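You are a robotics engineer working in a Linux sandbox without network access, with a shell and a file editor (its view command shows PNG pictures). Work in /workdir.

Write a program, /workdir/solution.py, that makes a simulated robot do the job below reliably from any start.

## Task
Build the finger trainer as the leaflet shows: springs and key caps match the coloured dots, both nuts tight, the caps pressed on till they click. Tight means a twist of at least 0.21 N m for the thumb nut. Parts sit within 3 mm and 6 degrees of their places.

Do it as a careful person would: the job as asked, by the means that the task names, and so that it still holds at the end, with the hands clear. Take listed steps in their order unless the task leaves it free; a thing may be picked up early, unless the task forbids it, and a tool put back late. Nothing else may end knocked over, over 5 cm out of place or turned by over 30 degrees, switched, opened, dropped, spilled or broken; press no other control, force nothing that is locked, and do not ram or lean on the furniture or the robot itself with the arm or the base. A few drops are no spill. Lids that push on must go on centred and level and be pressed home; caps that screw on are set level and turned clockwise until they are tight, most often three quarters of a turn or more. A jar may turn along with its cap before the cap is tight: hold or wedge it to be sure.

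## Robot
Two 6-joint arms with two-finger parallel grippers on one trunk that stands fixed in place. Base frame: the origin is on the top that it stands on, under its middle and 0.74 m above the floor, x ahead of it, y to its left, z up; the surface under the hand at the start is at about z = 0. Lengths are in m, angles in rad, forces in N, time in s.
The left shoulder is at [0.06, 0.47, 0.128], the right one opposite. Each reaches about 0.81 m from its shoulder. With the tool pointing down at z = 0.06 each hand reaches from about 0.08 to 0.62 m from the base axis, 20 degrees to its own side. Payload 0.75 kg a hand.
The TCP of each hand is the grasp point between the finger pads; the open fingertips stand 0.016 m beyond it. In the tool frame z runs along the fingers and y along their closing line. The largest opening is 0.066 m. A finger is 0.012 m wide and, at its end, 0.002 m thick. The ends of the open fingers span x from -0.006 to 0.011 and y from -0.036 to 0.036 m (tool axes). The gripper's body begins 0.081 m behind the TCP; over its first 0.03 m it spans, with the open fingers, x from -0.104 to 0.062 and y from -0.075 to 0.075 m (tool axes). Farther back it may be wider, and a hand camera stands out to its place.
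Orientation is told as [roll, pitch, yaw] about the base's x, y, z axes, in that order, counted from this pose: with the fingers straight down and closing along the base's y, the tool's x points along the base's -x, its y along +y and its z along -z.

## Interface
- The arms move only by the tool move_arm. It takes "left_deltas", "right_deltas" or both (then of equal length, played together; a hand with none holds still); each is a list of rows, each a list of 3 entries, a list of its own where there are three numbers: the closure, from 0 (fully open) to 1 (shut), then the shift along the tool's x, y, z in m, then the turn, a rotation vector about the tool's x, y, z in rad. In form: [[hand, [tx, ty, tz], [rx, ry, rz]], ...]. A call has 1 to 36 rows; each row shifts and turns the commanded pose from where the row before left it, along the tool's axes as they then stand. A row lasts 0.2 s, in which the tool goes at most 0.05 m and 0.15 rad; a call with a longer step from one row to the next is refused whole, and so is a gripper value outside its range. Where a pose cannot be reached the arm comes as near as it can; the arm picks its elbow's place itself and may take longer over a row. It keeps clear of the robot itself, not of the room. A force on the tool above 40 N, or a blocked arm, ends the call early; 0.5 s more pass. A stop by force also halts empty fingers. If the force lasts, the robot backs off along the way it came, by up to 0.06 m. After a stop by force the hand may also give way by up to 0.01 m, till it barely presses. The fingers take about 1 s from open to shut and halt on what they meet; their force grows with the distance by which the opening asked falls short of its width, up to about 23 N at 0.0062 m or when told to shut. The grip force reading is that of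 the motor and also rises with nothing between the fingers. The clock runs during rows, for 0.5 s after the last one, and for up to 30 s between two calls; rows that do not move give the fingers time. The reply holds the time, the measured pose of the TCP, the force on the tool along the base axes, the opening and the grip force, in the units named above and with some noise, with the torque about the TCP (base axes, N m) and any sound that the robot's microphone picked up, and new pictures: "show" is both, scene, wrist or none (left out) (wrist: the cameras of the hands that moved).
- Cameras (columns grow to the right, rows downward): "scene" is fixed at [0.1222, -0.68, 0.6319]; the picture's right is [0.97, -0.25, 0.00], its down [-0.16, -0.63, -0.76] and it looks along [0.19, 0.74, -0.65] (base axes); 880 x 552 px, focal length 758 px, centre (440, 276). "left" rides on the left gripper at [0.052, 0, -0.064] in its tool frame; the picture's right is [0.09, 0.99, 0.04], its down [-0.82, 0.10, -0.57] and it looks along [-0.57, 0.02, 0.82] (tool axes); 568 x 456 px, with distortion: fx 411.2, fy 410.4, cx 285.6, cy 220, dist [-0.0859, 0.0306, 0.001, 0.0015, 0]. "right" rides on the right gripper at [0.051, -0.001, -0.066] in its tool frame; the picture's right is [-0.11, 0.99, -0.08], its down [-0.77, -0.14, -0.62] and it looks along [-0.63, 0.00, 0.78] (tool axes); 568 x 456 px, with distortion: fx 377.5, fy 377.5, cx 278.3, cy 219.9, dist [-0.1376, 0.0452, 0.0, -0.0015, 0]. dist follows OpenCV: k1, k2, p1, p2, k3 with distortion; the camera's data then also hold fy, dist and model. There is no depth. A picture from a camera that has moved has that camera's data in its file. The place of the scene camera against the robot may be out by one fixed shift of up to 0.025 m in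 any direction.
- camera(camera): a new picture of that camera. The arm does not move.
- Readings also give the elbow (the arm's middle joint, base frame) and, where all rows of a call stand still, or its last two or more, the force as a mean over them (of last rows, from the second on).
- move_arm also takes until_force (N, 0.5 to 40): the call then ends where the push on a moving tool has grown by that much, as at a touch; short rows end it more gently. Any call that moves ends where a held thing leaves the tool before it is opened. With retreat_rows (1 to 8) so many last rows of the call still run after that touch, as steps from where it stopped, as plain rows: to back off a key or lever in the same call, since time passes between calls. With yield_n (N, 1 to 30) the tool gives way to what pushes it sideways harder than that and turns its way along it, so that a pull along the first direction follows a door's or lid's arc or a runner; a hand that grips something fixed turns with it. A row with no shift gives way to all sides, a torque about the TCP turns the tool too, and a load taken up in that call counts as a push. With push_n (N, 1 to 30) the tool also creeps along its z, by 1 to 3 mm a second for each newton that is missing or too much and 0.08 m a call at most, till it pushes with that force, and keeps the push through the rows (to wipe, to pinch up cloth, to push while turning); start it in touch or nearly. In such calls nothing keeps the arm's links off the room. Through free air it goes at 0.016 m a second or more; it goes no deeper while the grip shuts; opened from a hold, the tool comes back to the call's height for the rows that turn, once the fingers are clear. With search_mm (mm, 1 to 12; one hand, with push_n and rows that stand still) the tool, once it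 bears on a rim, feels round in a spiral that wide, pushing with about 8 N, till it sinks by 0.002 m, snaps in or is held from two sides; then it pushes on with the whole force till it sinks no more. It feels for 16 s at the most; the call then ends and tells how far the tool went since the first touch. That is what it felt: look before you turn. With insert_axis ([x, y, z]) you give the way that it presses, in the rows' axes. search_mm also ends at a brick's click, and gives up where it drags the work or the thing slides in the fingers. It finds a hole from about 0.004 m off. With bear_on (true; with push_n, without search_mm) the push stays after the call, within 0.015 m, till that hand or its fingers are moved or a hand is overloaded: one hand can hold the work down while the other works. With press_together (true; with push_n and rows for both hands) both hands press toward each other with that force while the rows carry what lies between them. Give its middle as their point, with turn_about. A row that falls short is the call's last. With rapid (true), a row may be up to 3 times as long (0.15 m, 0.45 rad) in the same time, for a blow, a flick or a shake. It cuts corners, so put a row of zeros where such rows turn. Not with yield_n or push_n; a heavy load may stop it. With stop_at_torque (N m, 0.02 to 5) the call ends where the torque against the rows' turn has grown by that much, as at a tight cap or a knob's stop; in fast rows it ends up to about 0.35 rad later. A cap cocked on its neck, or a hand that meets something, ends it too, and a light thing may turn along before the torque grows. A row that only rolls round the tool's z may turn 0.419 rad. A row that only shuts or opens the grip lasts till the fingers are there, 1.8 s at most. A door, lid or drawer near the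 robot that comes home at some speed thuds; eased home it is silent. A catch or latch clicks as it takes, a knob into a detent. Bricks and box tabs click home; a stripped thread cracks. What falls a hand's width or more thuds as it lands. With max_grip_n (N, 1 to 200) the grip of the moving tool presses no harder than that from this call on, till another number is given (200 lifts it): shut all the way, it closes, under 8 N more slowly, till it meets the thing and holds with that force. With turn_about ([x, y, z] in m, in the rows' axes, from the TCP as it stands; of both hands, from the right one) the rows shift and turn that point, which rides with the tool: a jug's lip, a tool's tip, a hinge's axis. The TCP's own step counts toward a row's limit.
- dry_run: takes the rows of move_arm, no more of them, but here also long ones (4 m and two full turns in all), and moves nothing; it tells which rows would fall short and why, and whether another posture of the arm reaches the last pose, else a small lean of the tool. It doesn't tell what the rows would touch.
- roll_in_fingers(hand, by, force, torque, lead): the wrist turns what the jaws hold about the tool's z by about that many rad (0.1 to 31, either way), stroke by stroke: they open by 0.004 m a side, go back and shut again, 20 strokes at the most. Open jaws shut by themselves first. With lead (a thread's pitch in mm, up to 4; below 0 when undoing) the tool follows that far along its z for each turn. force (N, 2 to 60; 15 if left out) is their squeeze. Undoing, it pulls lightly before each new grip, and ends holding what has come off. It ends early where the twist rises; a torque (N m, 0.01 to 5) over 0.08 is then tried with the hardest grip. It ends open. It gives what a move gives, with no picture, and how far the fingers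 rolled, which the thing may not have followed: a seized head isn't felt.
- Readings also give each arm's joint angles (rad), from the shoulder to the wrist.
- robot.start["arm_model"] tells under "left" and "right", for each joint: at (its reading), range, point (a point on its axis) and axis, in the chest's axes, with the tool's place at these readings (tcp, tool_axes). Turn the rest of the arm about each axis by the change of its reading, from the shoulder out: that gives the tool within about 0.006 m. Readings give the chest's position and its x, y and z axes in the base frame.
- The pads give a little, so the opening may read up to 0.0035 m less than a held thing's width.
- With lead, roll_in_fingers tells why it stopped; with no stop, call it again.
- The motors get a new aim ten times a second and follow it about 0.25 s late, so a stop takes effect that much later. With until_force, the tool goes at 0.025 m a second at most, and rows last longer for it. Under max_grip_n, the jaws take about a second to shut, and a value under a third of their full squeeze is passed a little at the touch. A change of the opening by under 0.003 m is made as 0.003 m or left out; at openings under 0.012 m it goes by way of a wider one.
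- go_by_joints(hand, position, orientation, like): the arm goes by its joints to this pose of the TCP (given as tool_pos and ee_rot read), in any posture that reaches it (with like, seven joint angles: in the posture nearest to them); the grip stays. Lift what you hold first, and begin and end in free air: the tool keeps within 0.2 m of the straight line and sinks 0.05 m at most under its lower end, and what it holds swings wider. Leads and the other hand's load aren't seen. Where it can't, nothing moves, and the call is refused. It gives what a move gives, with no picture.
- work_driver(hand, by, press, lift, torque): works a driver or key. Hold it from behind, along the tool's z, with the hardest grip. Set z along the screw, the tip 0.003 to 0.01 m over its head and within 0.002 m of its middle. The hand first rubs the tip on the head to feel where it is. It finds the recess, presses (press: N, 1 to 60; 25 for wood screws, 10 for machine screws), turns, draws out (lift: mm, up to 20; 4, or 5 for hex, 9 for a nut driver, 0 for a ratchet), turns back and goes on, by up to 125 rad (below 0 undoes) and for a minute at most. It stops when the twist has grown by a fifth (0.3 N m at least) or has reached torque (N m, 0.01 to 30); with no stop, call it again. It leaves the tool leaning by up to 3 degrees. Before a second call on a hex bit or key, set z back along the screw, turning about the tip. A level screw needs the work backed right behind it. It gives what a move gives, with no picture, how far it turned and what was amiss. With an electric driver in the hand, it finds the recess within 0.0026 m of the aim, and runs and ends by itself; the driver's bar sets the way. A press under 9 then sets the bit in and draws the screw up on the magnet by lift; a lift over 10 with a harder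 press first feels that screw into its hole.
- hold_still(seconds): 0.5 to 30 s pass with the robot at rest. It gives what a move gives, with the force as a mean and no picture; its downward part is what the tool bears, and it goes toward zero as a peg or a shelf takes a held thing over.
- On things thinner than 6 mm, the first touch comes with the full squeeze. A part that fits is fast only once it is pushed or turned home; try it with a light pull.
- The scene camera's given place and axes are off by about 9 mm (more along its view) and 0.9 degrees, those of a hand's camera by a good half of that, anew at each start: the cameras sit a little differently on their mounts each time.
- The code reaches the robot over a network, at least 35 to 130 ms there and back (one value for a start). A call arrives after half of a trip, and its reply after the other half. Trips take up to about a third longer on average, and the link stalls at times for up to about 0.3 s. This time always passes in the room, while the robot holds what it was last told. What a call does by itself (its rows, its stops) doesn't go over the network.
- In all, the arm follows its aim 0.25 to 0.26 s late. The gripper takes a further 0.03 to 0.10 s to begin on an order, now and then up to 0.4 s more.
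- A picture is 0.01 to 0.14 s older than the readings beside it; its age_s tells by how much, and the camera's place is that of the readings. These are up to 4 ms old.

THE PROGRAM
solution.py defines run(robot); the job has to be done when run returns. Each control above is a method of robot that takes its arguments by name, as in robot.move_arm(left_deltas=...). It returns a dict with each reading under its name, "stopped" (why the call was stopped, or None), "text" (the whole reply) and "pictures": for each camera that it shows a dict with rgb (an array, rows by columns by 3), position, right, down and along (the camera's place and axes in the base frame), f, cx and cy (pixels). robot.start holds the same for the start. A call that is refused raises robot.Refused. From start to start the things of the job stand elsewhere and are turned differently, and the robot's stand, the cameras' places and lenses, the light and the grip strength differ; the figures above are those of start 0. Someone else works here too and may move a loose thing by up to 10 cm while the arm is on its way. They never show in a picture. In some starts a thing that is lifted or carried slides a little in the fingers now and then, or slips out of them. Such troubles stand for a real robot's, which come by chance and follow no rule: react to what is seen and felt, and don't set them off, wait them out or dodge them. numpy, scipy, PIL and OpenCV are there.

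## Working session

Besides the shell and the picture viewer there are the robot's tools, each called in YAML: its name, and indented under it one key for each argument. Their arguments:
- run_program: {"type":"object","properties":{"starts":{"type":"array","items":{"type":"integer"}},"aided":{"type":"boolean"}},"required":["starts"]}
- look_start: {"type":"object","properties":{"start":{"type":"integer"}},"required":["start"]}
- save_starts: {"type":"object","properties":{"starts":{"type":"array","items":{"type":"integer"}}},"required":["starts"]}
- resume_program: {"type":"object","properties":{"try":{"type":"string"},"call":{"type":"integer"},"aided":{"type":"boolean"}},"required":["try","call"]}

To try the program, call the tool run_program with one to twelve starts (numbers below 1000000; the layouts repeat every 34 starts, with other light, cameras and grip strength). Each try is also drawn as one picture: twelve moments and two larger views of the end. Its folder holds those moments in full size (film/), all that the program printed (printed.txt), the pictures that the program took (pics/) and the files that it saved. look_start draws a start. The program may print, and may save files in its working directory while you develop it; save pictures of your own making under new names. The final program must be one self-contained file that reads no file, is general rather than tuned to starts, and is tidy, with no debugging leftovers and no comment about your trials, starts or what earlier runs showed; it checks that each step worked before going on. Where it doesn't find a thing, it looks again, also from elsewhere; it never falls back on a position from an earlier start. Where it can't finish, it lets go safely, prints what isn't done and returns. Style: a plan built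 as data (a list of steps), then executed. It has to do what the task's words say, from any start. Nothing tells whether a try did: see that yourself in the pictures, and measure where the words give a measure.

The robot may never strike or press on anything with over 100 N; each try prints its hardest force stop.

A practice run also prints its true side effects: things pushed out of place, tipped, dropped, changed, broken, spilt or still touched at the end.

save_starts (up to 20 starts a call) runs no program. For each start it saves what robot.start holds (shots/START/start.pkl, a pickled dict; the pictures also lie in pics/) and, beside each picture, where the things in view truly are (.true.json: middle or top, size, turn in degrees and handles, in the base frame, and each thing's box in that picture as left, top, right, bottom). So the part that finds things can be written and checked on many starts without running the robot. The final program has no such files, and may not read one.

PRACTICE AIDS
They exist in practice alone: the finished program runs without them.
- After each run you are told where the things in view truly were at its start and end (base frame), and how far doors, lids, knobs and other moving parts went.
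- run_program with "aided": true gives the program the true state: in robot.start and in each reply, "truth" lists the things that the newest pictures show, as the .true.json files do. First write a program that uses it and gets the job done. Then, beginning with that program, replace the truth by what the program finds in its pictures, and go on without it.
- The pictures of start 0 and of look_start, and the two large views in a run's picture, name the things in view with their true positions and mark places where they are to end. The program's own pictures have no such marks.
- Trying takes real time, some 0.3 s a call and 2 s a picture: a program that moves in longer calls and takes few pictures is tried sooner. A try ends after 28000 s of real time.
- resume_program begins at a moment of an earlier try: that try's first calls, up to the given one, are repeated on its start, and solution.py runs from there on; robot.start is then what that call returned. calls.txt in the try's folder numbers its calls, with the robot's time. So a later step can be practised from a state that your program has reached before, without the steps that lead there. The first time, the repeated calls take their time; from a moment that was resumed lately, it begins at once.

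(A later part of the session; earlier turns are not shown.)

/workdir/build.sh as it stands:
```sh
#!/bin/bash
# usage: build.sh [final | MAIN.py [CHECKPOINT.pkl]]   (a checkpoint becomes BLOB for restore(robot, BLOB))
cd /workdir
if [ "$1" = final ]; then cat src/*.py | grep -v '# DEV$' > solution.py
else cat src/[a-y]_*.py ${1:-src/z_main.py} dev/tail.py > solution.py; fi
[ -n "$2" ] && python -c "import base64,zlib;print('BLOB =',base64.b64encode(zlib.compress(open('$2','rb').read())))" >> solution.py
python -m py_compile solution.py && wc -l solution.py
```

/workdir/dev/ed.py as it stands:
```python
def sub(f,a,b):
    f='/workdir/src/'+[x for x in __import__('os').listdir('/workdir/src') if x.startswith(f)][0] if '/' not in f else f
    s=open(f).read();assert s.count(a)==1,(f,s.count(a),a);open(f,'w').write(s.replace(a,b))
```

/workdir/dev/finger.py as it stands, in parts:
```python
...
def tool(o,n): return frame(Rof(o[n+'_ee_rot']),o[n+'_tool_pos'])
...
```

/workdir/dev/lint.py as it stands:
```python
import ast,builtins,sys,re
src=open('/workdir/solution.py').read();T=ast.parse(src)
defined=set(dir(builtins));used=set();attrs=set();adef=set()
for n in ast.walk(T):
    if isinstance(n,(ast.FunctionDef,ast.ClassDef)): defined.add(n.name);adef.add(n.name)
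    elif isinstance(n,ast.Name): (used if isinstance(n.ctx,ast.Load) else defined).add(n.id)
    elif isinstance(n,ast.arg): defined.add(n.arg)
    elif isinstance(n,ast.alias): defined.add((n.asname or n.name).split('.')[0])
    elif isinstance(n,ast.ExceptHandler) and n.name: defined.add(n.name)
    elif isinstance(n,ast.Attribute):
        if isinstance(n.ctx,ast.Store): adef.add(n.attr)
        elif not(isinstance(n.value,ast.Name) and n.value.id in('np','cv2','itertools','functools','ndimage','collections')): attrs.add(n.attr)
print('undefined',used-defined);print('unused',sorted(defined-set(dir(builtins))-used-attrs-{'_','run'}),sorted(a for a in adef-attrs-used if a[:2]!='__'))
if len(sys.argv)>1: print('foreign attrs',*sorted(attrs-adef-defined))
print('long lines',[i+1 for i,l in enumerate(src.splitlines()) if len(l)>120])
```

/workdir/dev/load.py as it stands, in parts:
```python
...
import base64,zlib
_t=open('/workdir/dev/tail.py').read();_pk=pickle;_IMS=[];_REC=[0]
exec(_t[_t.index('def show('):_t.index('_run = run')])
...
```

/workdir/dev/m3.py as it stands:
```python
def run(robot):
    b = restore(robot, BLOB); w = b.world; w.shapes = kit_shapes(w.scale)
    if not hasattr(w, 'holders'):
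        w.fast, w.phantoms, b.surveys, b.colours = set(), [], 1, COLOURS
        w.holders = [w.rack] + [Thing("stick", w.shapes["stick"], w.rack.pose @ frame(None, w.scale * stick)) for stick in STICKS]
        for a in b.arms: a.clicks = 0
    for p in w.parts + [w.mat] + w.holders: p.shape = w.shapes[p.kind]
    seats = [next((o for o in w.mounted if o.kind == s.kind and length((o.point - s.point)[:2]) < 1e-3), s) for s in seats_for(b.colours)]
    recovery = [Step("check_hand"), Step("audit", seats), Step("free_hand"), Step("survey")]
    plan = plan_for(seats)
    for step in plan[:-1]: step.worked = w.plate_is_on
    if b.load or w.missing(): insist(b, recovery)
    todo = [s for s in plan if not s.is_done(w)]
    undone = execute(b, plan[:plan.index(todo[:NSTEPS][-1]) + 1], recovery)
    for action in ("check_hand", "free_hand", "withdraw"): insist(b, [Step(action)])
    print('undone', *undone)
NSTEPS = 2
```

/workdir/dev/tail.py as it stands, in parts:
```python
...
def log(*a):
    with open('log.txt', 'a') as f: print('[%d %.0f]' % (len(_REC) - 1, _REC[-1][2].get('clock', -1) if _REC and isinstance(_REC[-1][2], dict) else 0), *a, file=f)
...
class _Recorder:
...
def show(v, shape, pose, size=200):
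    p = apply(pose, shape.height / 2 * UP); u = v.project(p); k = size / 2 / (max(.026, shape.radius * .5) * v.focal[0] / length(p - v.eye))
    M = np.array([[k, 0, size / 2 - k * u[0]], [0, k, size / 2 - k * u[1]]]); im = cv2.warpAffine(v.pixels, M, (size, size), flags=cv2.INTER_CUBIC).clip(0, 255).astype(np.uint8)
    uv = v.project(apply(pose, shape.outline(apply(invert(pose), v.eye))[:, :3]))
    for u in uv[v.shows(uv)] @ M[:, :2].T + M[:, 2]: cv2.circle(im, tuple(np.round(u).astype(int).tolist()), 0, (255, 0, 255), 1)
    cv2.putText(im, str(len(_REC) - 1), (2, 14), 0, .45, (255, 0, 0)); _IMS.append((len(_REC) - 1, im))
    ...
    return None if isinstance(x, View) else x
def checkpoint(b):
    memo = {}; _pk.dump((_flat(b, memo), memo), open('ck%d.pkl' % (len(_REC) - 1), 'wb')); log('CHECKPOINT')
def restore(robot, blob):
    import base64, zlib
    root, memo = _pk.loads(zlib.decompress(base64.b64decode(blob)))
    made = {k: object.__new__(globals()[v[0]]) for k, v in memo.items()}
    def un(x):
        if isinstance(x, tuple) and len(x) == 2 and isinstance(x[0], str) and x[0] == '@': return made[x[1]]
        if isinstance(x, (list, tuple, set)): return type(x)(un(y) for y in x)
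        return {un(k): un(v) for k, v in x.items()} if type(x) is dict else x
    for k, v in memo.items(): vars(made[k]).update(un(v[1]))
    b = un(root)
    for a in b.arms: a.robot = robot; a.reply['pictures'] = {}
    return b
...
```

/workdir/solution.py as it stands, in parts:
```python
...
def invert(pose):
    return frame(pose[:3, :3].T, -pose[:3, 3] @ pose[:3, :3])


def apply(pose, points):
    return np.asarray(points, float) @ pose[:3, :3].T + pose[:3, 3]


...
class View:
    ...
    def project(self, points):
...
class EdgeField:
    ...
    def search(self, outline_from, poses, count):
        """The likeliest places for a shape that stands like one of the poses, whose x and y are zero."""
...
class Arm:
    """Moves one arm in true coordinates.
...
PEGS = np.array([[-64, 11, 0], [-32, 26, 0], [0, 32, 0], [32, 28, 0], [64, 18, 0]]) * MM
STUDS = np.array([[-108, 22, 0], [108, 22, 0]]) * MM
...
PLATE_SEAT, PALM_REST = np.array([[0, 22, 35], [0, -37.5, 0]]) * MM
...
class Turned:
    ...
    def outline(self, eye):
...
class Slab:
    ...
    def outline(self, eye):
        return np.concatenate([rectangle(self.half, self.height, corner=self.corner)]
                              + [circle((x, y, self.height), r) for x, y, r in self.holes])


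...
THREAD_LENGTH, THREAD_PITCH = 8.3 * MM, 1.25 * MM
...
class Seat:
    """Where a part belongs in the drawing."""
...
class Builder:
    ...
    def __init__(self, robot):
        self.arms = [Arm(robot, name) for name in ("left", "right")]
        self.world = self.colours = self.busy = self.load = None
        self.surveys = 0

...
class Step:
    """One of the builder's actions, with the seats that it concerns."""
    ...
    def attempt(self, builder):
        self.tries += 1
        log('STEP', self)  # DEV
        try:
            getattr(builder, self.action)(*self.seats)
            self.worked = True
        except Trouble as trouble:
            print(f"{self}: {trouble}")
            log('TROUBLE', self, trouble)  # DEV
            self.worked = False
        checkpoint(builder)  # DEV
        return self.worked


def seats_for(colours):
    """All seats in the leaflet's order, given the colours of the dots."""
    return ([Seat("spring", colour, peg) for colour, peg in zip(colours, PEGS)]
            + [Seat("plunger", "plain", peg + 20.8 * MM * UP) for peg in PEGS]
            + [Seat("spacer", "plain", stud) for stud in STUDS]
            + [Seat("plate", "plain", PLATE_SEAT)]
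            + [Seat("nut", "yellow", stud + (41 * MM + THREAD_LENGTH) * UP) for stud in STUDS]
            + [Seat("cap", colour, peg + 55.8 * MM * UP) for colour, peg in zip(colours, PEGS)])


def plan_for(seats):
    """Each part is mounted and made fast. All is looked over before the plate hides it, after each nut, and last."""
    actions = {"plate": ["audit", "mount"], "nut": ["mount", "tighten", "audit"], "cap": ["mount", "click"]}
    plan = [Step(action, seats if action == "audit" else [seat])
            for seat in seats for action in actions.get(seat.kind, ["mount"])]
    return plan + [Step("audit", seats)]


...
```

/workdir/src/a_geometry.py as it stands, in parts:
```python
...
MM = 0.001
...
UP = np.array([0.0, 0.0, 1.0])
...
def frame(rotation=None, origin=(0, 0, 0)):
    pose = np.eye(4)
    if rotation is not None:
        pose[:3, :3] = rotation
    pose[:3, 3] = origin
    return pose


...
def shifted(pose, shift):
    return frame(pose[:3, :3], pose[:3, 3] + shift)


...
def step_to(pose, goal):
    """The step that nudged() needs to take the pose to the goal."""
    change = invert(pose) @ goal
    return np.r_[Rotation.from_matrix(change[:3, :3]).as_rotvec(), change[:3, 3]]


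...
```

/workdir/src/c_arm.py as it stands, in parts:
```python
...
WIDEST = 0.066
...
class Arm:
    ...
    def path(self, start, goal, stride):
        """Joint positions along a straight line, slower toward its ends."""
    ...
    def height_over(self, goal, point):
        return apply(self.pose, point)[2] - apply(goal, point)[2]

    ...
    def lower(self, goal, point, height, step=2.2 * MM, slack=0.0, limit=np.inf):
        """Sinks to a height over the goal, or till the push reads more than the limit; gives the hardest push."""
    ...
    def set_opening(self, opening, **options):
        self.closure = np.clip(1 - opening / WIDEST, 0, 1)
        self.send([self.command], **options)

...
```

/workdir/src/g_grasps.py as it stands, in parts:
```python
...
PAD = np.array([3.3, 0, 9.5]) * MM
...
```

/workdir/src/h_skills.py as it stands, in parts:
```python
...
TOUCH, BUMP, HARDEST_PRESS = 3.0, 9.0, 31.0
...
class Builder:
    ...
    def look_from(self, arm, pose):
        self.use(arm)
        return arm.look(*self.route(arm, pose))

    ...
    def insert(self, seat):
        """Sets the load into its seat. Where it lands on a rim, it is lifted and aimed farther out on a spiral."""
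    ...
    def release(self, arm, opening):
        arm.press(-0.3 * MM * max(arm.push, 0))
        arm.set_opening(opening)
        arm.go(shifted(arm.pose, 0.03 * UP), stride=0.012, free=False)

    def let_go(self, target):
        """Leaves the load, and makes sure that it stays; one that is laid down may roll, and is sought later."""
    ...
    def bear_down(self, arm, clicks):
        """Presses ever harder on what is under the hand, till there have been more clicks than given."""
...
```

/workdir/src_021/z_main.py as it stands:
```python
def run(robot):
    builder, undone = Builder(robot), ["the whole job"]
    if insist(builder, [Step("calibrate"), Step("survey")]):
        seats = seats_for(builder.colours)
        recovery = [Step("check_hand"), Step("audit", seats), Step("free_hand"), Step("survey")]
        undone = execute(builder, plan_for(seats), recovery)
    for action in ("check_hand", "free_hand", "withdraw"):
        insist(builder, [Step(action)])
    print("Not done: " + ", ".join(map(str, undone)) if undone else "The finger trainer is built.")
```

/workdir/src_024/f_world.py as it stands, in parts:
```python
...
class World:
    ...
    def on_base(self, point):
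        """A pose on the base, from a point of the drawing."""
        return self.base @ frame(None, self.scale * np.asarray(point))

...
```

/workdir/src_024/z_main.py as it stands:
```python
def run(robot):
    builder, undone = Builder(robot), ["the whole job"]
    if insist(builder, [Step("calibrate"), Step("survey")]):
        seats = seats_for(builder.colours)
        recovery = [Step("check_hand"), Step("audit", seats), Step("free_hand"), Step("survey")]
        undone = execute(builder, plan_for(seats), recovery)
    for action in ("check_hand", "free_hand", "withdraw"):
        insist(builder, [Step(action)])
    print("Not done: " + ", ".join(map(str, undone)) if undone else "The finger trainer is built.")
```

```bash
cd /workdir && for f in runs/02[24]_start*/log.txt; do awk -v f=$f '/ MOVE /{m=$4; for(i=1;i<=NF;i++){if($i=="pitch")m=m" p"$(i+1); if($i=="tilt")m=m" t"$(i+1)}} / hover /{if($(NF-2)<0.56 || $NF<40) print substr(f,7,11), $1, m, $(NF-2), $(NF-1), $NF}' $f; done; sed -n 16,218p src/b_view.py
```

```text
22_start10/ [1095 cap t0 p0 0.42 0.0 53
22_start11/ [181 spring t90 p-60 0.48 0.29 64
22_start11/ [936 cap t0 p-10 0.76 0.03 33
22_start14/ [144 spring t0 p0 0.07 0.0 71
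22_start3/l [141 spring t0 p0 0.0 0.0 77
22_start5/l [184 spring t90 p-55 0.51 0.3 63
22_start7/l [387 spacer t0 p0 0.0 0.0 87
24_start46/ [996 cap t0 p-10 0.0 0.0 57
24_start51/ [82 spring t0 p10 0.0 0.0 66
24_start51/ [268 plunger t0 p-20 0.35 0.06 47
24_start51/ [299 plunger t0 p-20 0.38 0.05 46
24_start51/ [330 plunger t0 p-20 0.61 0.04 39
24_start59/ [519 nut t0 p-30 0.04 0.01 97
24_start59/ [679 nut t0 p-20 0.38 0.12 82
24_start60/ [1183 cap t0 p0 0.01 0.0 56
class View:
    """A hand camera's picture with the pose from which it was taken."""

    def __init__(self, picture, pose, mount, opening):
        self.pixels = cv2.GaussianBlur(np.asarray(picture["rgb"], np.float32), (0, 0), 0.7)
        self.pose = pose
        self.focal = np.array([picture["f"], picture.get("fy", picture["f"])])
        self.centre = np.array([picture["cx"], picture["cy"]])
        self.distortion = np.asarray(picture.get("dist", np.zeros(5)), float)
        self.free = np.ones(self.pixels.shape[:2], np.uint8)
        for side in (-1, 1):
            corners = finger_corners(opening, side)[:3]
            outline = np.concatenate([corners[:-1] + share * np.diff(corners, axis=0) for share in np.linspace(0, 1, 8)])
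            hull = cv2.convexHull(self.project(apply(pose @ invert(mount), outline.reshape(-1, 3))).astype(np.int32))
            cv2.fillConvexPoly(self.free, hull, 0)
        self.free = cv2.erode(self.free, np.ones((7, 7)), borderValue=0)

    @property
    def eye(self):
        return self.pose[:3, 3]

    def project(self, points):
        seen = (points - self.eye) @ self.pose[:3, :3]
        flat = seen[..., :2] / np.maximum(seen[..., 2], length(seen[..., :2]) / 1.6 + 1e-9)[..., None]
        x, y = flat[..., 0], flat[..., 1]
        k1, k2, p1, p2, k3 = self.distortion
        r = x * x + y * y
        bulge = 1 + r * (k1 + r * (k2 + r * k3))
        bent = np.stack([x * bulge + 2 * p1 * x * y + p2 * (r + 2 * x * x),
                         y * bulge + 2 * p2 * x * y + p1 * (r + 2 * y * y)], -1)
        return bent * self.focal + self.centre

    def sample(self, uv, image=None):
        """Values of the picture, or of an image like it, at pixel positions."""
        image = self.pixels if image is None else image
        flat = uv.reshape(-1, 2).astype(np.float32)
        padded = np.resize(flat, (len(flat) // 512 + 1, 512, 2))
        values = cv2.remap(image, padded, None, cv2.INTER_LINEAR, borderMode=cv2.BORDER_REPLICATE)
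        return values.reshape(-1, *image.shape[2:])[:len(flat)].reshape(uv.shape[:-1] + image.shape[2:])

    def shows(self, uv):
        return self.sample(uv, self.free) > 0

    def normals(self, points, tangents):
        """Pixel positions of edge points, and the directions that lead out of the shape there."""
        uv = self.project(points)
        way = unit(self.project(points + 1e-4 * tangents) - uv)
        return uv, np.stack([-way[..., 1], way[..., 0]], -1)

    def find_edges(self, uv, normals, signs, reach):
        """Offsets to the nearest strong edges, and how clear each is: near 1 at best, 0 where there is none."""
        steps = np.arange(-reach - 1, reach + 1.01, 0.5)
        lines = uv[:, None] + normals[:, None] * steps[:, None]
        colours = self.sample(lines)
        drop = colours[:, :-2] - colours[:, 2:]
        strength = np.where(signs[:, None] == 0, length(drop), signs[:, None] * drop.sum(2) / np.sqrt(3))
        middle = strength[:, 1:-1]
        peaks = (middle >= strength[:, :-2]) & (middle > strength[:, 2:]) & (middle > 3.5) & self.shows(lines[:, 2:-2])
        merit = peaks * np.sqrt(np.abs(middle)) * np.exp(-0.5 * (steps[2:-2] / reach) ** 2)
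        rows, best = np.arange(len(uv)), merit.argmax(1)
        before, top, after = (strength[rows, best + i] for i in range(3))
        found = peaks[rows, best]
        offsets = steps[best + 2] + 0.25 * (before - after) / np.minimum(before - 2 * top + after, -1e-6)
        edges, aside = uv + normals * (offsets * found)[:, None], normals[:, ::-1] * (1, -1)
        askew = length(self.sample(edges + aside) - self.sample(edges - aside))
        return offsets * found, found * top ** 2 / (top ** 2 + askew ** 2 + 30)


# An outline is an array with a row for each edge point: its place, its tangent (anticlockwise as the
# eye sees the shape) and a sign: 1 where the inside is brighter, -1 where darker, 0 where unknown.

def circle(centre, radius, sign=0, count=24):
    angles = (np.arange(count) + 0.5) * 2 * np.pi / count
    c, s, zero = np.cos(angles), np.sin(angles), np.zeros(count)
    return np.c_[centre + radius * np.c_[c, s, zero], -s, c, zero, zero + sign]


def line(start, end, sign=0, count=12):
    start, end = np.asarray(start, float), np.asarray(end, float)
    shares = (np.arange(count)[:, None] + 0.5) / count
    return np.c_[start + shares * (end - start), np.tile(np.r_[unit(end - start), sign], (count, 1))]


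def far_side(outline, eye):
    """The points of a level outline at which the wall under it is turned away from the eye."""
    return outline[np.sum(np.cross(outline[:, 3:6], UP) * (eye - outline[:, :3]), 1) < 0]


@dataclass
class Fit:
    """A fitted pose, with the share of the outline that lies on edges: in all, and on its weakest side."""
    pose: np.ndarray
    information: np.ndarray
    support: float
    weakest: float
    points: int

    @property
    def merit(self):
        return (self.support + self.weakest) / 2


def fit_pose(outline_from, guess, spread, views, reaches=(6, 4, 3, 2, 2), hidden=None):
    """Draws a shape's outline onto the edges in the views.

    spread holds the standard deviations of the guess in its own axes (turn, then shift), or a covariance.
    hidden(points, eye) tells which points lie behind other things.
    """
    spread = np.asarray(spread, float)
    prior = np.diag(spread ** -2) if spread.ndim == 1 else np.linalg.inv(spread)
    pose = guess
    for reach in reaches:
        rows = [np.zeros((0, 8))]
        for view in views:
            outline = outline_from(apply(invert(pose), view.eye))
            outline = outline[view.shows(view.project(apply(pose, outline[:, :3])))]
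            if hidden and len(outline):
                outline = outline[~hidden(apply(pose, outline[:, :3]), view.eye)]
            if not len(outline):
                continue
            points = apply(pose, outline[:, :3])
            uv, normals = view.normals(points, outline[:, 3:6] @ pose[:3, :3].T)
            moved = view.project(points[:, None] + 1e-5 * pose[:3, :3].T) - uv[:, None]
            slope = np.sum(moved * normals[:, None], 2) / 1e-5
            rows.append(np.column_stack([np.cross(outline[:, :3], slope), slope,
                                         *view.find_edges(uv, normals, outline[:, 6], reach)]))
        rows = np.concatenate(rows)
        slopes, offsets, clarity = rows[:, :6], rows[:, 6], rows[:, 7]
        step, pull = np.zeros(6), prior @ step_to(pose, guess)
        for width in np.geomspace(reach / 2, 0.3 + reach / 8, 5):
            weights = clarity / (1 + ((offsets - slopes @ step) / width) ** 2)
            information = slopes.T @ (slopes * weights[:, None])
            step = np.linalg.solve(information + prior, slopes.T @ (weights * offsets) + pull)
        pose = nudged(pose, step)
    hits = clarity / (1 + ((offsets - slopes @ step) / (0.75 * reach)) ** 4)
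    ways = unit((slopes[:, 3:] @ pose[:3, :3].T)[:, :2])
    facing = np.maximum(ways @ circle(0, 1, count=12)[:, :2].T, 0) ** 4
    return Fit(pose, information, hits.sum() / (len(hits) + 5), np.min(hits @ facing / (facing.sum(0) + 1)), len(hits))


def variations(pose, pivot, *steps):
    """The pose, moved with the pivot's frame by each combination of steps; a step is one of six axes and its values."""
    moves = [[value * np.eye(6)[axis] for value in values] for axis, values in steps]
    return [nudged(pivot, np.sum(combination, 0)) @ invert(pivot) @ pose for combination in itertools.product(*moves)]


def best_fit(outline_from, guesses, spread, views, hidden=None):
    fits = (fit_pose(outline_from, guess, spread, views, (5, 3, 3), hidden) for guess in guesses)
    return max(fits, key=lambda fit: fit.merit)


def peaks(score, least, distance):
    """Indices of the local maxima, the highest first."""
    found = np.argwhere((score == ndimage.maximum_filter(score, distance)) & (score > least))
    return found[np.argsort(-score[tuple(found.T)])]


class EdgeField:
    """For level slices through a box: how well the views agree on a level edge, and which way it runs."""
    CELL = np.array([1.25, 1.25, 3.0]) * MM

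    def __init__(self, views, low, high):
        self.views, self.low = views, np.asarray(low)
        xs, ys, zs = (np.arange(*span) for span in zip(low, high, self.CELL))
        total = np.zeros((len(zs), len(xs), len(ys), 3), np.float32)
        for view in views:
            uv = view.project(lattice(xs, ys, zs[:1])[:, :, 0])
            gx, gy = np.gradient(cv2.GaussianBlur(view.sample(uv), (0, 0), 0.5), axis=(0, 1))
            xx, xy, yy = (np.sum(product, 2) for product in (gx * gx, gx * gy, gy * gy))
            energy = (xx + yy + cv2.dilate(xx + yy, np.ones((5, 5)))) / 2 + 120
            edges = np.dstack([xx - yy, 2 * xy, energy]) * (view.shows(uv) / energy)[..., None]
            under = ((view.eye - low) / self.CELL)[1::-1]
            for layer, z in zip(total, zs):
                shrink = (view.eye[2] - z) / (view.eye[2] - zs[0])
                layer += cv2.warpAffine(edges, np.c_[shrink * np.eye(2), (1 - shrink) * under], (len(ys), len(xs)))
        self.edges = np.moveaxis(total[..., :2] / (total[..., 2:] + 0.5), -1, 0).copy()

    def match(self, outline):
        """For each cell, the evidence for an outline that is centred over it; its heights count as they are."""
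        cells = np.round((outline[:, :3] - self.low * UP) / self.CELL).astype(int)
        across = 2 * np.arctan2(outline[:, 3], -outline[:, 4])
        ways = np.c_[np.cos(across), np.sin(across)]
        layers, rows, columns = self.edges.shape[1:]
        score = np.zeros((rows, columns), np.float32)
        for (i, j, k), shares in zip(cells, (ways - ways.mean(0)).tolist()):
            target = score[max(-i, 0):rows - i, max(-j, 0):columns - j]
            for edges, share in zip(self.edges[:, np.clip(k, 0, layers - 1)], shares):
                target += share * edges[max(i, 0):rows + i, max(j, 0):columns + j]
        return score / len(outline)

    def search(self, outline_from, poses, count):
        """The likeliest places for a shape that stands like one of the poses, whose x and y are zero."""
        best, which = np.full(self.edges.shape[2:], -1, np.float32), np.zeros(self.edges.shape[2:], int)
        for index, pose in enumerate(poses):
            outline = outline_from(apply(invert(pose), 100 * UP))
            outline = outline[::len(outline) // 80 + 1]
            score = self.match(np.c_[apply(pose, outline[:, :3]), outline[:, 3:6] @ pose[:3, :3].T])
            which[score > best] = index
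            best = np.maximum(best, score)
        return [(best[i, j], shifted(poses[which[i, j]], (self.low + (i, j, 0) * self.CELL) * (1, 1, 0)))
                for i, j in peaks(best, 0.1, 7)[:count]]
```

```bash
cd /workdir && grep -l 'STEP click' runs/*/log.txt; python - <<'E'
import sys; sys.path.insert(0,'dev')
from ed import sub
sub('h','''        arm, world = move.arm, self.world
        arm.closure = 1 - move.opening / WIDEST
        view = self.look_from(arm, shifted(move.start @ move.grasp, 0.02 * UP) @ frame(None, -0.03 * UP))
''','''        arm, world, tool = move.arm, self.world, move.start @ move.grasp
        arm.closure = 1 - move.opening / WIDEST
        back = 0.04 * max(-tool[2, 0], 0) * tool[:3, 0] * (1, 1, 0)  # so that a leaning hand sees the part's foot
        view = self.look_from(arm, shifted(tool, 0.02 * UP + back) @ frame(None, -0.03 * UP))
''')
sub('h','''        arm.lower(tool, PAD, 0, 2.6 * MM, limit=BUMP)
        arm.set_opening(0)
''','''        arm.lower(tool, PAD, 0.5 * MM, 2.6 * MM, limit=BUMP)
        arm.set_opening(0)
''')
E
for f in runs/02[24]_start*/log.txt; do grep -A1 'heard: snap' $f | grep -v -e SOUND -e '^--' | awk '{printf "%s ", $NF} END {print ""}'; done | tr '\n' '|'; echo; ls runs/024_start61/ck*.pkl | sed 's/.*ck//; s/.pkl//' | sort -n | tr '\n' ' '; grep 'STEP mount black cap' runs/024_start61/log.txt
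```

```text
12.8 11.1 10.3 12.7 12.0 |9.2 10.9 9.0 8.4 12.0 |9.8 14.2 14.5 13.8 12.5 |10.1 12.8 11.0 10.9 9.3 |8.9 9.4 9.6 14.8 10.7 |9.0 11.5 11.0 13.1 10.2 |13.7 9.9 13.0 13.9 8.6 |9.5 14.3 11.1 11.3 14.1 |15.3 14.5 8.6 12.0 10.5 |11.2 11.1 11.5 14.5 9.4 |11.7 12.9 12.0 8.6 13.6 ||9.2 9.9 11.9 12.4 11.9 |10.9 11.2 10.6 13.3 14.2 |11.3 10.2 12.5 15.2 16.0 |12.7 10.1 10.6 10.7 15.5 |9.9 10.9 13.0 13.7 15.1 |13.2 10.4 13.6 8.7 11.2 |11.0 9.0 12.7 8.6 13.6 |10.8 10.5 8.8 11.9 12.3 |10.6 9.5 8.8 17.2 15.0 |15.1 9.9 9.7 10.0 10.3 |10.1 9.5 8.9 10.9 9.2 |12.9 7.2 12.9 12.5 14.6 |
26 51 81 116 148 180 211 242 272 303 341 372 441 485 488 526 554 628 631 665 746 750 778 811 854 884 920 924 925 926 [750 1174] STEP mount black cap
```

```bash
cd /workdir && sed 's/^NSTEPS = .*/NSTEPS = 11\n_bd = Builder.bear_down\nBuilder.bear_down = lambda s, arm, clicks: arm.clicks > clicks if s.load else _bd(s, arm, clicks)/' dev/m3.py > dev/m5.py && ./build.sh dev/m5.py runs/024_start61/ck750.pkl
```

```text
1917 solution.py
```

resume_program:
  try: "024_start61"
  call: 750

```text
start 61: the program ran to its end; ended at 1845 s after 358 calls; force stops 0; side effects: none; picture: runs/026_start61/film.png
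truly, at the start (base frame, m): trainer base middle [0.271, 0.084, 0.046], turned -87.0 degrees; black spring middle [0.294, 0.345, 0.021], turned -176.0 degrees; plunger middle [0.42, 0.305, 0.028], turned 176.0 degrees; blue spring middle [0.337, -0.169, 0.021], turned 145.0 degrees; plunger middle [0.468, 0.148, 0.031], turned -87.0 degrees; green spring middle [0.344, 0.271, 0.021], turned 33.0 degrees; plunger middle [0.501, 0.048, 0.028], turned -23.0 degrees; red spring middle [0.319, 0.328, 0.021], turned 103.0 degrees; plunger middle [0.477, -0.079, 0.014], turned 2.0 degrees; yellow spring middle [0.241, 0.353, 0.021], turned -141.0 degrees; plunger middle [0.501, 0.111, 0.028], turned 48.0 degrees; guide plate middle [0.397, 0.091, 0.021], turned 106.0 degrees; spacer middle [0.303, 0.253, 0.023], turned -165.0 degrees; spacer middle [0.257, 0.277, 0.023], turned -168.0 degrees; black key cap middle [0.403, -0.122, 0.012], turned 63.0 degrees; blue key cap middle [0.38, -0.07, 0.012], turned -55.0 degrees
truly, at the end (base frame, m): trainer base middle [0.268, 0.084, 0.046], turned -87.0 degrees; plunger middle [0.291, 0.017, 0.07], turned 89.0 degrees; blue spring middle [0.294, 0.119, 0.04], turned -82.0 degrees; green spring middle [0.302, 0.085, 0.04], turned -53.0 degrees; plunger middle [0.302, 0.086, 0.07], turned -60.0 degrees; plunger middle [0.299, 0.051, 0.07], turned 84.0 degrees; plunger middle [0.293, 0.119, 0.07], turned -8.0 degrees; guide plate middle [0.291, 0.084, 0.065], turned -87.0 degrees; spacer middle [0.286, 0.201, 0.043], turned -153.0 degrees; black key cap middle [0.277, 0.152, 0.092], turned 69.0 degrees; blue key cap middle [0.377, -0.07, 0.012], turned -55.0 degrees; green key cap middle [0.376, -0.163, 0.012], turned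 161.0 degrees; red key cap middle [0.432, 0.373, 0.012], turned 47.0 degrees; yellow key cap middle [0.462, -0.148, 0.012], turned -77.0 degrees; thumb nut middle [0.286, 0.201, 0.076], turned 54.0 degrees; thumb nut middle [0.298, -0.031, 0.076], turned 132.0 degrees
click black cap: the cap did not click
click black cap: the cap did not click
click black cap: the cap did not click
click black cap: the cap did not click
click black cap: the cap did not click
click black cap: the cap did not click
undone click black cap mount blue cap click blue cap mount green cap click green cap mount red cap click red cap mount yellow cap click yellow cap audit
```

```bash
cd /workdir && dev/lg 026_start61 20 64 -s | cut -c1-110; grep SOUND runs/026_start61/log.txt; python - <<'E'
import pickle
R=pickle.load(open('/workdir/runs/026_start61/rec.pkl','rb'))
print([(i,o.get('heard')) for i,(n,k,o) in enumerate(R) if isinstance(o,dict) and o.get('heard')])
E
```

```text
[20 1203] sink [-0.4 -0.52 18.82] [3 9 1] 3.5
[21 1204] sink [0.68 -0.03 16.92] [4 7 2] 5.2
[22 1205] sink [0.38 0.29 14.43] [3 7 1] 5.1
[23 1206] sink [0.98 0.48 12.53] [3 7 -1] 5.1
[24 1207] sink [-1 0.22 10.14] [2 11 -3] 4.4
[25 1208] sink [0.21 0.31 9.33] [0 7 -3] 4.4
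[26 1208] sink [-0.44 0.24 8.04] [1 7 -5] 5.1
[27 1209] sink [-0.49 -0.69 5.63] [2 7 -3] 4.5
[28 1210] sink [-0.43 -0.4 4.34] [6 8 1] 4.9
[29 1211] sink [0.09 0.96 2.35] [4 8 1] 4.3
[30 1212] sink [0.86 1.08 2.45] [4 4 1] 6.6
[31 1213] sink [2.13 1.87 2.55] [2 -3 -0] 8.1
[32 1214] sink [2.57 1.85 2.05] [0 -8 -3] 11.3
[32 1214] landed [2.54 -1.48 2.05] 11.3
[33 1214] SOUND heard: snap
[36 1220] placed [-2.7 2.2 0 0.98 0.68 -0.19] 0.82 0.65 59
[36 1220] CHECKPOINT
[36 1220] STEP click black cap
[37 1222] base [0.37 -0.53 -2.14 -0.38 0.17 -0.28] 0.82 76
[38 1223] sink [0.73 -0.86 17.27] [0 3 1] 3.7
[39 1224] sink [-0.16 0.19 14.99] [1 4 -1] 3.9
[40 1224] sink [-0.88 0.44 13 ] [1 5 -1] 4.5
[41 1225] sink [-0.19 0.58 11.3 ] [1 5 -1] 3.5
[42 1226] sink [-0.11 0.58 8.89] [-1 4 -1] 4.6
[43 1227] sink [0.29 0.32 6.19] [-1 4 -1] 4.7
[44 1228] sink [-0.28 0.19 4.79] [1 4 -1] 4.6
[45 1229] sink [-0.66 0.09 1.71] [1 6 1] 4.8
[46 1229] sink [0.11 -0.02 0.29] [-1 4 1] 6.8
[47 1230] sink [0.89 -0.03 0.47] [-1 0 0] 13.6
[48 1231] bear [0.25 -4.99 0.05 -0.64 0.05 0.01] 15.7
[49 1232] bear [0.4 -7.99 0.08 -0.64 0.05 0.01] 19.2
[50 1233] bear [0.6 -11.98 0.11 -0.94 -0.04 0.01] 19.7
[51 1234] bear [0.71 -13.97 1.13 -1.02 -0.09 0.02] 21.1
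[52 1234] bear [0.76 -14.97 1.14 -1.11 -0.15 0.02] 21.9
[53 1235] bear [0.94 -18.98 0.18 -1.38 -0.46 0.03] 24.7
[54 1236] bear [-0.91 -22.07 1.18 -1.19 -0.56 0.13] 25.1
[55 1237] bear [-0.6 -28.06 1.23 -1.19 -0.57 0.13] 29.6
[56 1238] bear [-0.6 -28.06 1.23 -1.19 -0.57 0.13] 32.3
[59 1241] TROUBLE click black cap the cap did not click
[59 1241] CHECKPOINT
[59 1241] STEP check_hand
[60 1242] CHECKPOINT
[60 1242] STEP audit
[63 1249] base again [0.03 -0.01 -6.23 0.04 -0.71 -0 ] 0.48450410559984863
[63 1249] seat nut yellow True [0.11 -4.48 0 -0.01 0.63 1.23] 0.75 0.7 202
[63 1249] seat nut yellow True [1.98 9.84 0 -0.24 0.67 1.29] 0.77 0.73 308
[63 1249] seat cap black True [1.8 7.42 -0 1.06 0.93 0.81] 0.82 0.55 144
[63 1249] seat cap blue False [2.51 3.31 -0 -0.49 -0.37 -0.86] 0.16 0.1 169
[63 1249] pin [-0.02 -0.82] 0.66
[63 1249] seat cap green False [6.15 -3.77 0 0.02 -1.23 -1.88] 0.18 0.07 172
[63 1249] pin [-0.63 0.33] 0.58
[63 1249] seat cap red False [2.42 4.76 0 0.54 -0.67 -0.51] 0.16 0.08 181
[63 1249] pin [-0.99 -0.5 ] 0.58
[63 1249] seat cap yellow False [-3.8 -1.8 -0 0.08 0.3 -1.35] 0.15 0.04 184
[63 1249] pin [-1.41 0.28] 0.65
[63 1249] CHECKPOINT
[63 1249] STEP free_hand
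[63 1249] CHECKPOINT
[63 1249] STEP survey
[33 1214] SOUND heard: snap
[(33, 'snap')]
```

```bash
cd /workdir && python - <<'E'
import sys; sys.path.insert(0,'dev')
from ed import sub
sub('h','''        if seat.kind == "cap" and self.bear_down(arm, clicks):
            world.fast.add(seat)
        self.let_go(world.on_base(seat.point))
        world.loose.remove(part)
        world.mounted[seat] = part
''','''        if seat.kind == "cap":
            self.bear_down(arm, clicks)
        self.let_go(world.on_base(seat.point))
        world.loose.remove(part)
        world.mounted[seat] = part
        if seat.kind == "cap" and arm.clicks > clicks:
            world.fast.add(seat)
''')
sub('h','''        """Presses a cap home with the shut fingertips."""''','''        """Presses a cap with the shut fingertips till it clicks, or proves to be right down on its plunger already."""''')
sub('h','''        clicked = self.bear_down(arm, clicks)
        self.release(arm, 0)
        if not clicked:
''','''        self.bear_down(arm, clicks)
        is_down = arm.push > HARDEST_PRESS and abs(arm.height_over(tool, tips)) < 1.5 * MM
        self.release(arm, 0)
        if not (arm.clicks > clicks or is_down):
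''')
sub('h','''            log('    bear', step_to(start, arm.pose) * 1e3, arm.push)  # DEV
        return arm.clicks > clicks
''','''            log('    bear', step_to(start, arm.pose) * 1e3, arm.push)  # DEV
''')
E
./build.sh dev/m5.py runs/024_start61/ck750.pkl
```

```text
1919 solution.py
```

resume_program:
  try: "024_start61"
  call: 750

```text
start 61: the program ran to its end; ended at 1486 s after 234 calls; force stops 0; side effects: none; picture: runs/027_start61/film.png
truly, at the start (base frame, m): trainer base middle [0.271, 0.084, 0.046], turned -87.0 degrees; black spring middle [0.294, 0.345, 0.021], turned -176.0 degrees; plunger middle [0.42, 0.305, 0.028], turned 176.0 degrees; blue spring middle [0.337, -0.169, 0.021], turned 145.0 degrees; plunger middle [0.468, 0.148, 0.031], turned -87.0 degrees; green spring middle [0.344, 0.271, 0.021], turned 33.0 degrees; plunger middle [0.501, 0.048, 0.028], turned -23.0 degrees; red spring middle [0.319, 0.328, 0.021], turned 103.0 degrees; plunger middle [0.477, -0.079, 0.014], turned 2.0 degrees; yellow spring middle [0.241, 0.353, 0.021], turned -141.0 degrees; plunger middle [0.501, 0.111, 0.028], turned 48.0 degrees; guide plate middle [0.397, 0.091, 0.021], turned 106.0 degrees; spacer middle [0.303, 0.253, 0.023], turned -165.0 degrees; spacer middle [0.257, 0.277, 0.023], turned -168.0 degrees; black key cap middle [0.403, -0.122, 0.012], turned 63.0 degrees; blue key cap middle [0.38, -0.07, 0.012], turned -55.0 degrees
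truly, at the end (base frame, m): trainer base middle [0.268, 0.084, 0.046], turned -87.0 degrees; plunger middle [0.29, 0.016, 0.07], turned 89.0 degrees; plunger middle [0.275, 0.154, 0.07], turned -123.0 degrees; green spring middle [0.302, 0.085, 0.04], turned -53.0 degrees; plunger middle [0.302, 0.085, 0.07], turned -60.0 degrees; red spring middle [0.299, 0.052, 0.04], turned 67.0 degrees; plunger middle [0.299, 0.051, 0.07], turned 84.0 degrees; plunger middle [0.293, 0.12, 0.07], turned -8.0 degrees; guide plate middle [0.291, 0.085, 0.065], turned -87.0 degrees; black key cap middle [0.275, 0.154, 0.092], turned 69.0 degrees; blue key cap middle [0.293, 0.12, 0.092], turned -41.0 degrees; green key cap middle [0.302, 0.085, 0.092], turned -57.0 degrees; red key cap middle [0.299, 0.051, 0.092], turned -139.0 degrees; yellow key cap middle [0.29, 0.016, 0.092], turned -63.0 degrees; thumb nut middle [0.286, 0.202, 0.076], turned 54.0 degrees; thumb nut middle [0.297, -0.031, 0.076], turned 132.0 degrees
undone
```

```bash
cd /workdir && r=$(ls runs | tail -1); grep -e STEP -e SOUND -e landed -e TROUBLE runs/$r/log.txt | cut -c1-80; grep -A1 SOUND runs/$r/log.txt | grep -e bear -e sink | cut -c1-100
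```

```text
[0 1174] STEP mount black cap
[18 1200]   landed [ 1.8  -0.68  9.97] 9.1
[31 1213]   landed [ 1.86 -1.58  2.48] 8.1
[35 1220] STEP click black cap
[45 1230] SOUND heard: snap
[48 1233] STEP mount blue cap
[82 1274]   landed [0.36 1.69 1.2 ] 7.8
[86 1281] STEP click blue cap
[98 1296] SOUND heard: snap
[101 1300] STEP mount green cap
[128 1337]   landed [-0.46  0.8   1.36] 6.8
[132 1343] STEP click green cap
[145 1360] SOUND heard: snap
[149 1364] STEP mount red cap
[175 1401] SOUND heard: snap
[175 1401]   landed [-0.01 -0.89  1.08] 9.5
[179 1407] STEP mount yellow cap
[208 1442]   landed [0.23 0.82 1.12] 6.3
[212 1448] STEP click yellow cap
[226 1465] SOUND heard: snap
[229 1469] STEP audit
[232 1477] STEP check_hand
[233 1481] STEP free_hand
[233 1481] STEP withdraw
[45 1230]     sink [0.69 0.23 1.28] [-3.  0. -2.] 11.2
[98 1296]     sink [0.11 0.38 0.25] [-1. -3. -2.] 10.4
[145 1360]     sink [0.71 0.81 0.58] [ 4. -7. -1.] 8.8
[175 1401]     sink [ 0.77 -0.45  1.08] [-3. -6.  3.] 9.5
[226 1465]     bear [-0.   -0.    0.01  0.1  -0.17  0.8 ] 11.2
```

```bash
cd /workdir && ./build.sh final && python dev/lint.py; awk 'length>120{print NR": "$0}' solution.py; sed -n 1,9p src/b_view.py; cat src/d_base.py; sed -n 1,78p src/e_shapes.py
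```

```text
1814 solution.py
undefined set()
unused ['__init__', '__str__', 'audit', 'check_hand', 'click', 'free_hand', 'layer', 'survey', 'tighten', 'withdraw'] ['audit', 'check_hand', 'click', 'free_hand', 'run', 'survey', 'tighten', 'withdraw']
long lines [195]
195:             outline = np.concatenate([corners[:-1] + share * np.diff(corners, axis=0) for share in np.linspace(0, 1, 8)])


# ---------------------------------------------------------------- pictures

# Sections through one finger: z, from x, to x, and how far its inner and outer faces lie behind the pad.
FINGER = np.array([[16, -2, 8.5, 0, 1.5], [-26, -20, 21, 2.5, 22], [-44, -28, 31, 4, 28], [-62, -22, 23, 4, 28]]) * MM


def finger_corners(opening, side):
# ------------------------------------------------- the base and calibration

# The kit's drawing, at scale 1, in the base's frame: x along the dots, y toward the pegs, z up from its top.
DOTS = np.array([[32 * i, -12, 0] for i in range(-2, 3)]) * MM
PEGS = np.array([[-64, 11, 0], [-32, 26, 0], [0, 32, 0], [32, 28, 0], [64, 18, 0]]) * MM
STUDS = np.array([[-108, 22, 0], [108, 22, 0]]) * MM
PEG_HEIGHT, STUD_HEIGHT, BASE_THICKNESS = 8.7 * MM, 58.8 * MM, 18.3 * MM
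PLATE_SEAT, PALM_REST = np.array([[0, 22, 35], [0, -37.5, 0]]) * MM
BASE_HALF = np.array([124.6, 54.55]) * MM

# How far an arm may be from what it reads: joint offsets, the camera's turn and shift, the mount's tilt and shift.
ARM_SPREAD = np.r_[np.array([1, 0.7, 1, 2.5, 1.5, 2.5]) * DEG, [0.006] * 3, [5 * MM] * 3, [0.006] * 2, [4 * MM] * 3]

# Lean away from the shoulder, lean to the side and spin of the line of sight (degrees), and its height.
CALIBRATION_LOOKS = [(40, -25, 10, 0.20), (15, -15, 90, 0.23), (-5, 0, 160, 0.21), (25, 10, 125, 0.24),
                     (40, 25, -10, 0.19), (15, 15, -90, 0.21), (20, -15, -125, 0.21), (0, 0, -160, 0.27)]


def base_outline(scale, eye):
    x, y, z, corner = *BASE_HALF, -1.8 * MM, 16 * MM
    rim = [line((corner - x, -y, z), (x - corner, -y, z), count=30), line((x, corner - y, z), (x, y - corner, z)),
           line((x - corner, y, z), (corner - x, y, z), count=30), line((-x, y - corner, z), (-x, corner - y, z))]
    stud_tops = [circle(stud + STUD_HEIGHT * UP, 3.05 * MM) for stud in STUDS]
    outline = np.concatenate([circle(dot, 6.4 * MM, 1) for dot in DOTS]
                             + [circle(peg + PEG_HEIGHT * UP, 4.05 * MM, 1, 16) for peg in PEGS]
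                             + [far_side(np.concatenate(rim + stud_tops), eye / scale)])
    outline[:, :3] *= scale
    return outline


def white_rings(view, height):
    """Places on a level plane at which the picture shows a thin bright ring, as around each coloured dot."""
    cell = 0.7 * MM
    middle = view.eye + view.pose[:3, 2] * (height - view.eye[2]) / view.pose[2, 2]
    plane = middle + lattice(np.arange(-0.22, 0.22, cell), np.arange(-0.22, 0.22, cell), [0])[:, :, 0]
    image = view.sample(view.project(plane), view.pixels.min(2))

    def beside(radius, angle):
        return np.roll(image, np.round(radius * MM / cell * np.r_[np.cos(angle), np.sin(angle)]).astype(int), (0, 1))

    contrast = [np.max([beside(radius, angle) for radius in (4.9, 5.6, 6.3)], 0)
                - np.maximum(beside(2.5, angle), beside(8.8, angle)) for angle in np.arange(12) * np.pi / 6]
    return plane[tuple(peaks(np.sort(contrast, 0)[:4].mean(0), 15, 21)[:30].T)]


def find_base(view, height):
    """The base's pose and scale as one picture shows them if its top is at that height, or None."""
    rings, fits = white_rings(view, height), []
    for first, last in itertools.permutations(rings, 2):
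        scale = length(last - first) / length(DOTS[-1] - DOTS[0])
        if 0.75 < scale < 1.3 and length(np.linspace(first, last, 5)[:, None] - rings).min(1).max() < 4 * MM:
            rotation = about_z(np.arctan2(*(last - first)[1::-1]))
            guess = frame(rotation, first - rotation @ DOTS[0] * scale)
            fit = fit_pose(functools.partial(base_outline, scale), guess, [0.06] * 3 + [0.005] * 3, [view],
                           (8, 8, 6, 6, 4, 3, 2, 2))
            fits.append((fit, scale))
    return max((found for found in fits if found[0].support > 0.55), key=lambda found: found[0].support, default=None)


def calibrate(arms, sightings):
    """Sets the arms' joint offsets and camera mounts so that all sightings agree.

    Gives the base's pose and scale, and the disagreement that remains, in standard deviations.
    """
    _, first, first_scale = sightings[0]
    start = np.r_[first.pose[:2, 3], 0.023, np.arctan2(first.pose[1, 0], first.pose[0, 0]), first_scale, np.zeros(34)]
    spread = np.r_[1, 1, 0.006, 1, 1, ARM_SPREAD, ARM_SPREAD]
    noise = np.diag([0.003] * 3 + [0.0003] * 3) ** 2

    def unpack(x):
        settings = {arm: (own[:6], nudged(arm.given_mount, own[6:12]), arm.given_linkage.reseated(own[12:14], own[14:]))
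                    for arm, own in zip(arms, x[5:].reshape(2, -1))}
        return frame(about_z(x[3]), x[:3]), x[4], settings

    def misfits(x):
        base, scale, settings = unpack(x)
        errors = [(x - start) / spread]
        for (view, fit, own_scale), weight in zip(sightings, weights):
            offsets, mount, linkage = settings[view.arm]
            seen = invert(view.pose) @ fit.pose
            seen[:3, 3] *= scale / own_scale
            errors.append(step_to(base, linkage.pose(view.read_joints + offsets) @ mount @ seen) @ weight)
        return np.concatenate(errors)

    weights = [np.linalg.cholesky(np.linalg.inv(np.linalg.inv(fit.information) + noise)) for _, fit, _ in sightings]
    best = least_misfit(misfits, start)
    base, scale, settings = unpack(best)
    if len(sightings) > 15: log('cal', len(sightings), (best[:5] * 1e3).round(1), np.sqrt((misfits(best)[39:].reshape(-1, 6) ** 2).mean(0)))  # DEV
    for arm in arms:
        arm.offsets, arm.mount, arm.linkage = settings[arm]
    return base, scale, np.abs(misfits(best)).mean()


def calibrate_on_base(arms):
    """Shows the base to each hand camera from all round; gives its pose and scale, and the views."""
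    sightings, base = [], None
    for arm in arms:
        known = [] if base is None else [base[:3, 3]]
        for spot in known + [np.array([x, y, 0.023]) for x in (0.28, 0.38, 0.2) for y in (0, -0.1, 0.1)]:
            view = arm.look(arm.viewpoint(spot, 0.28, 25 * DEG))
            if found := find_base(view, spot[2]):
                sightings.append((view, *found))
                break
        else:
            raise Trouble(f"the {arm.name} camera does not find the base")
        for outward, sideways, spin, height in CALIBRATION_LOOKS:
            base, _, _ = calibrate(arms, sightings)
            pose = arm.viewpoint(base[:3, 3], height, outward * DEG, -arm.side * sideways * DEG, -arm.side * spin * DEG)
            if not arm.reaches(pose):
                log('  skipped')  # DEV
                continue
            view = arm.look(pose)
            if found := find_base(view, base[2, 3]):
                sightings.append((view, *found))
        base, scale, disagreement = calibrate(arms, sightings)
        log('disagreement', disagreement, len(sightings))  # DEV
        arm.go(arm.home)
        if disagreement > 2 or sum(view.arm is arm for view, _, _ in sightings) < 6:
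            raise Trouble(f"the {arm.name} camera's views of the base do not agree")
    return base, scale, [view for view, _, _ in sightings]


# ------------------------------------------------------------------ shapes

def rectangle(half, z, sign=0, corner=0.0):
    x, y = half
    return np.concatenate([line((corner - x, -y, z), (x - corner, -y, z), sign, 30),
                           line((x, corner - y, z), (x, y - corner, z), sign),
                           line((x - corner, y, z), (corner - x, y, z), sign, 30),
                           line((-x, y - corner, z), (-x, corner - y, z), sign)])


def outside(*gaps):
    """Signed distance to a shape, from the gaps to it along axes at right angles."""
    return np.sqrt(sum(np.maximum(gap, 0) ** 2 for gap in gaps)) + np.minimum(functools.reduce(np.maximum, gaps), 0)


class Turned:
    """A round part. Its profile lists height and radius from the foot up; holes gives the radius at each end."""

    def __init__(self, profile, holes, scale):
        self.profile = np.array(profile) * scale * MM
        self.holes = np.array(holes) * scale * MM
        self.height, self.radius = self.profile.max(0)
        self.walls = [(z0, z1, r0) for (z0, r0), (z1, r1) in zip(self.profile, self.profile[1:]) if r0 == r1]

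    def distance(self, points):
        r, z = length(points[..., :2]), points[..., 2]
        return np.min([outside(r - max(r0, r1), np.maximum(z0 - z, z - z1))
                       for (z0, r0), (z1, r1) in zip(self.profile, self.profile[1:]) if z1 > z0], 0)

    def flanks(self, eye):
        pieces = []
        for (z0, z1, r), side in itertools.product(self.walls, (-1, 1)):
            if length(eye[:2]) > r + 0.2 * abs(eye[2]):
                spoke = about_z(side * np.arccos(r / length(eye[:2]))) @ unit(eye * (1, 1, 0)) * r
                count = int((z1 - z0) * length(unit(eye)[:2]) / (1.6 * MM))
                pieces.append(line(*[spoke + z0 * UP, spoke + z1 * UP][::side], count=count))
        return pieces

    def outline(self, eye):
        closed = np.r_[[[0, 0]], self.profile, [[self.height, 0]]]
        rise, flare = unit(np.diff(closed, axis=0)).T
        pieces = self.flanks(eye)
        for i, (z, r) in enumerate(self.profile):
            if flare[i] * rise[i + 1] > rise[i] * flare[i + 1]:
                ring = circle(z * UP, r, count=int(r / (0.25 * MM)))
                sight = unit(eye - ring[:, :3])
                radial = np.sum(sight[:, :2] * ring[:, :2], 1) / r
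                below, above = (rise[j] * radial - flare[j] * sight[:, 2] > 0 for j in (i, i + 1))
                sharp = rise[i] * rise[i + 1] + flare[i] * flare[i + 1] < 0.1
                pieces.append(ring[below | above if sharp else below ^ above])
        for z, hole, way in zip((0, self.height), self.holes, (-1, 1)):
            if hole and way * unit(eye - z * UP)[2] > 0.25:
                pieces.append(circle(z * UP, hole, count=int(hole / (0.25 * MM))))
        outline = np.concatenate(pieces)
        return outline[~behind(self.distance, outline[:, :3], eye, self.height)]


class Slab:
    """A flat box, with its origin in the middle of its underside and round holes as x, y and radius."""

    def __init__(self, size, scale, holes=(), corner=0):
        self.half, self.height = np.array(size[:2]) * scale * MM / 2, size[2] * scale * MM
        self.holes, self.corner = np.reshape(holes, (-1, 3)) * scale * MM, corner * scale * MM
        self.radius = length(self.half)

    def distance(self, points):
        return outside(np.abs(points[..., 0]) - self.half[0], np.abs(points[..., 1]) - self.half[1],
                       np.abs(points[..., 2] - self.height / 2) - self.height / 2)

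    def outline(self, eye):
        return np.concatenate([rectangle(self.half, self.height, corner=self.corner)]
                              + [circle((x, y, self.height), r) for x, y, r in self.holes])


def behind(distance, points, eye, depth):
    """Which points the eye cannot see, because a solid lies on the first stretch of the way to it."""
    way = points[:, None] + unit(eye - points)[:, None] * np.arange(2 * MM, depth, 2 * MM)[:, None]
    return distance(way).min(1) < -0.2 * MM
```

```bash
cd /workdir && python - <<'E'
import sys; sys.path.insert(0,'dev')
from ed import sub
sub('b','''            outline = np.concatenate([corners[:-1] + share * np.diff(corners, axis=0) for share in np.linspace(0, 1, 8)])
            hull = cv2.convexHull(self.project(apply(pose @ invert(mount), outline.reshape(-1, 3))).astype(np.int32))
''','''            outline = np.linspace(corners[:-1], corners[1:], 8).reshape(-1, 3)
            hull = cv2.convexHull(self.project(apply(pose @ invert(mount), outline)).astype(np.int32))
''')
sub('y','''        except Trouble as trouble:''','''        except (Trouble, builder.robot.Refused) as trouble:''')
sub('y','''    plan = [Step(action, seats if action == "audit" else [seat])''','''    plan = [Step(action, seats if action == "audit" else (seat,))''')
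sub('y','''    return ([Seat("spring", colour, peg) for colour, peg in zip(colours, PEGS)]
            + [Seat("plunger", "plain", peg + 20.8 * MM * UP) for peg in PEGS]
            + [Seat("spacer", "plain", stud) for stud in STUDS]
            + [Seat("plate", "plain", PLATE_SEAT)]
            + [Seat("nut", "yellow", stud + (41 * MM + THREAD_LENGTH) * UP) for stud in STUDS]
            + [Seat("cap", colour, peg + 55.8 * MM * UP) for colour, peg in zip(colours, PEGS)])
''','''    return (*(Seat("spring", colour, peg) for colour, peg in zip(colours, PEGS)),
            *(Seat("plunger", "plain", peg + 20.8 * MM * UP) for peg in PEGS),
            *(Seat("spacer", "plain", stud) for stud in STUDS),
            Seat("plate", "plain", PLATE_SEAT),
            *(Seat("nut", "yellow", stud + (41 * MM + THREAD_LENGTH) * UP) for stud in STUDS),
            *(Seat("cap", colour, peg + 55.8 * MM * UP) for colour, peg in zip(colours, PEGS)))
''')
sub('h','''        self.arms = [Arm(robot, name) for name in ("left", "right")]
''','''        self.robot, self.arms = robot, [Arm(robot, name) for name in ("left", "right")]
''')
sub('/workdir/dev/tail.py','''    b = un(root)
''','''    b = un(root); b.robot = robot
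''')
E
./build.sh final && python dev/lint.py && python - <<'E'
import re
s=open('/workdir/solution.py').read()
print([s[:m.start()].count('\n')+1 for m in re.finditer(r'\n{4,}',s)], [ (s[:m.start()].count('\n')+2) for m in re.finditer(r'[^\n]\n{1,2}(def |class |@|# ---)',s) if not re.search(r'(^|\n)(@[^\n]*|# [^\n]*)$', s[:m.start()+1])], 'log(' in s.replace('np.log(',''), 'show(' in s, 'checkpoint' in s)
E
./build.sh
```

```text
1814 solution.py
undefined set()
unused ['__init__', '__str__', 'audit', 'check_hand', 'click', 'free_hand', 'layer', 'survey', 'tighten', 'withdraw'] ['audit', 'check_hand', 'click', 'free_hand', 'run', 'survey', 'tighten', 'withdraw']
long lines []
[] [1173] False False False
1908 solution.py
```

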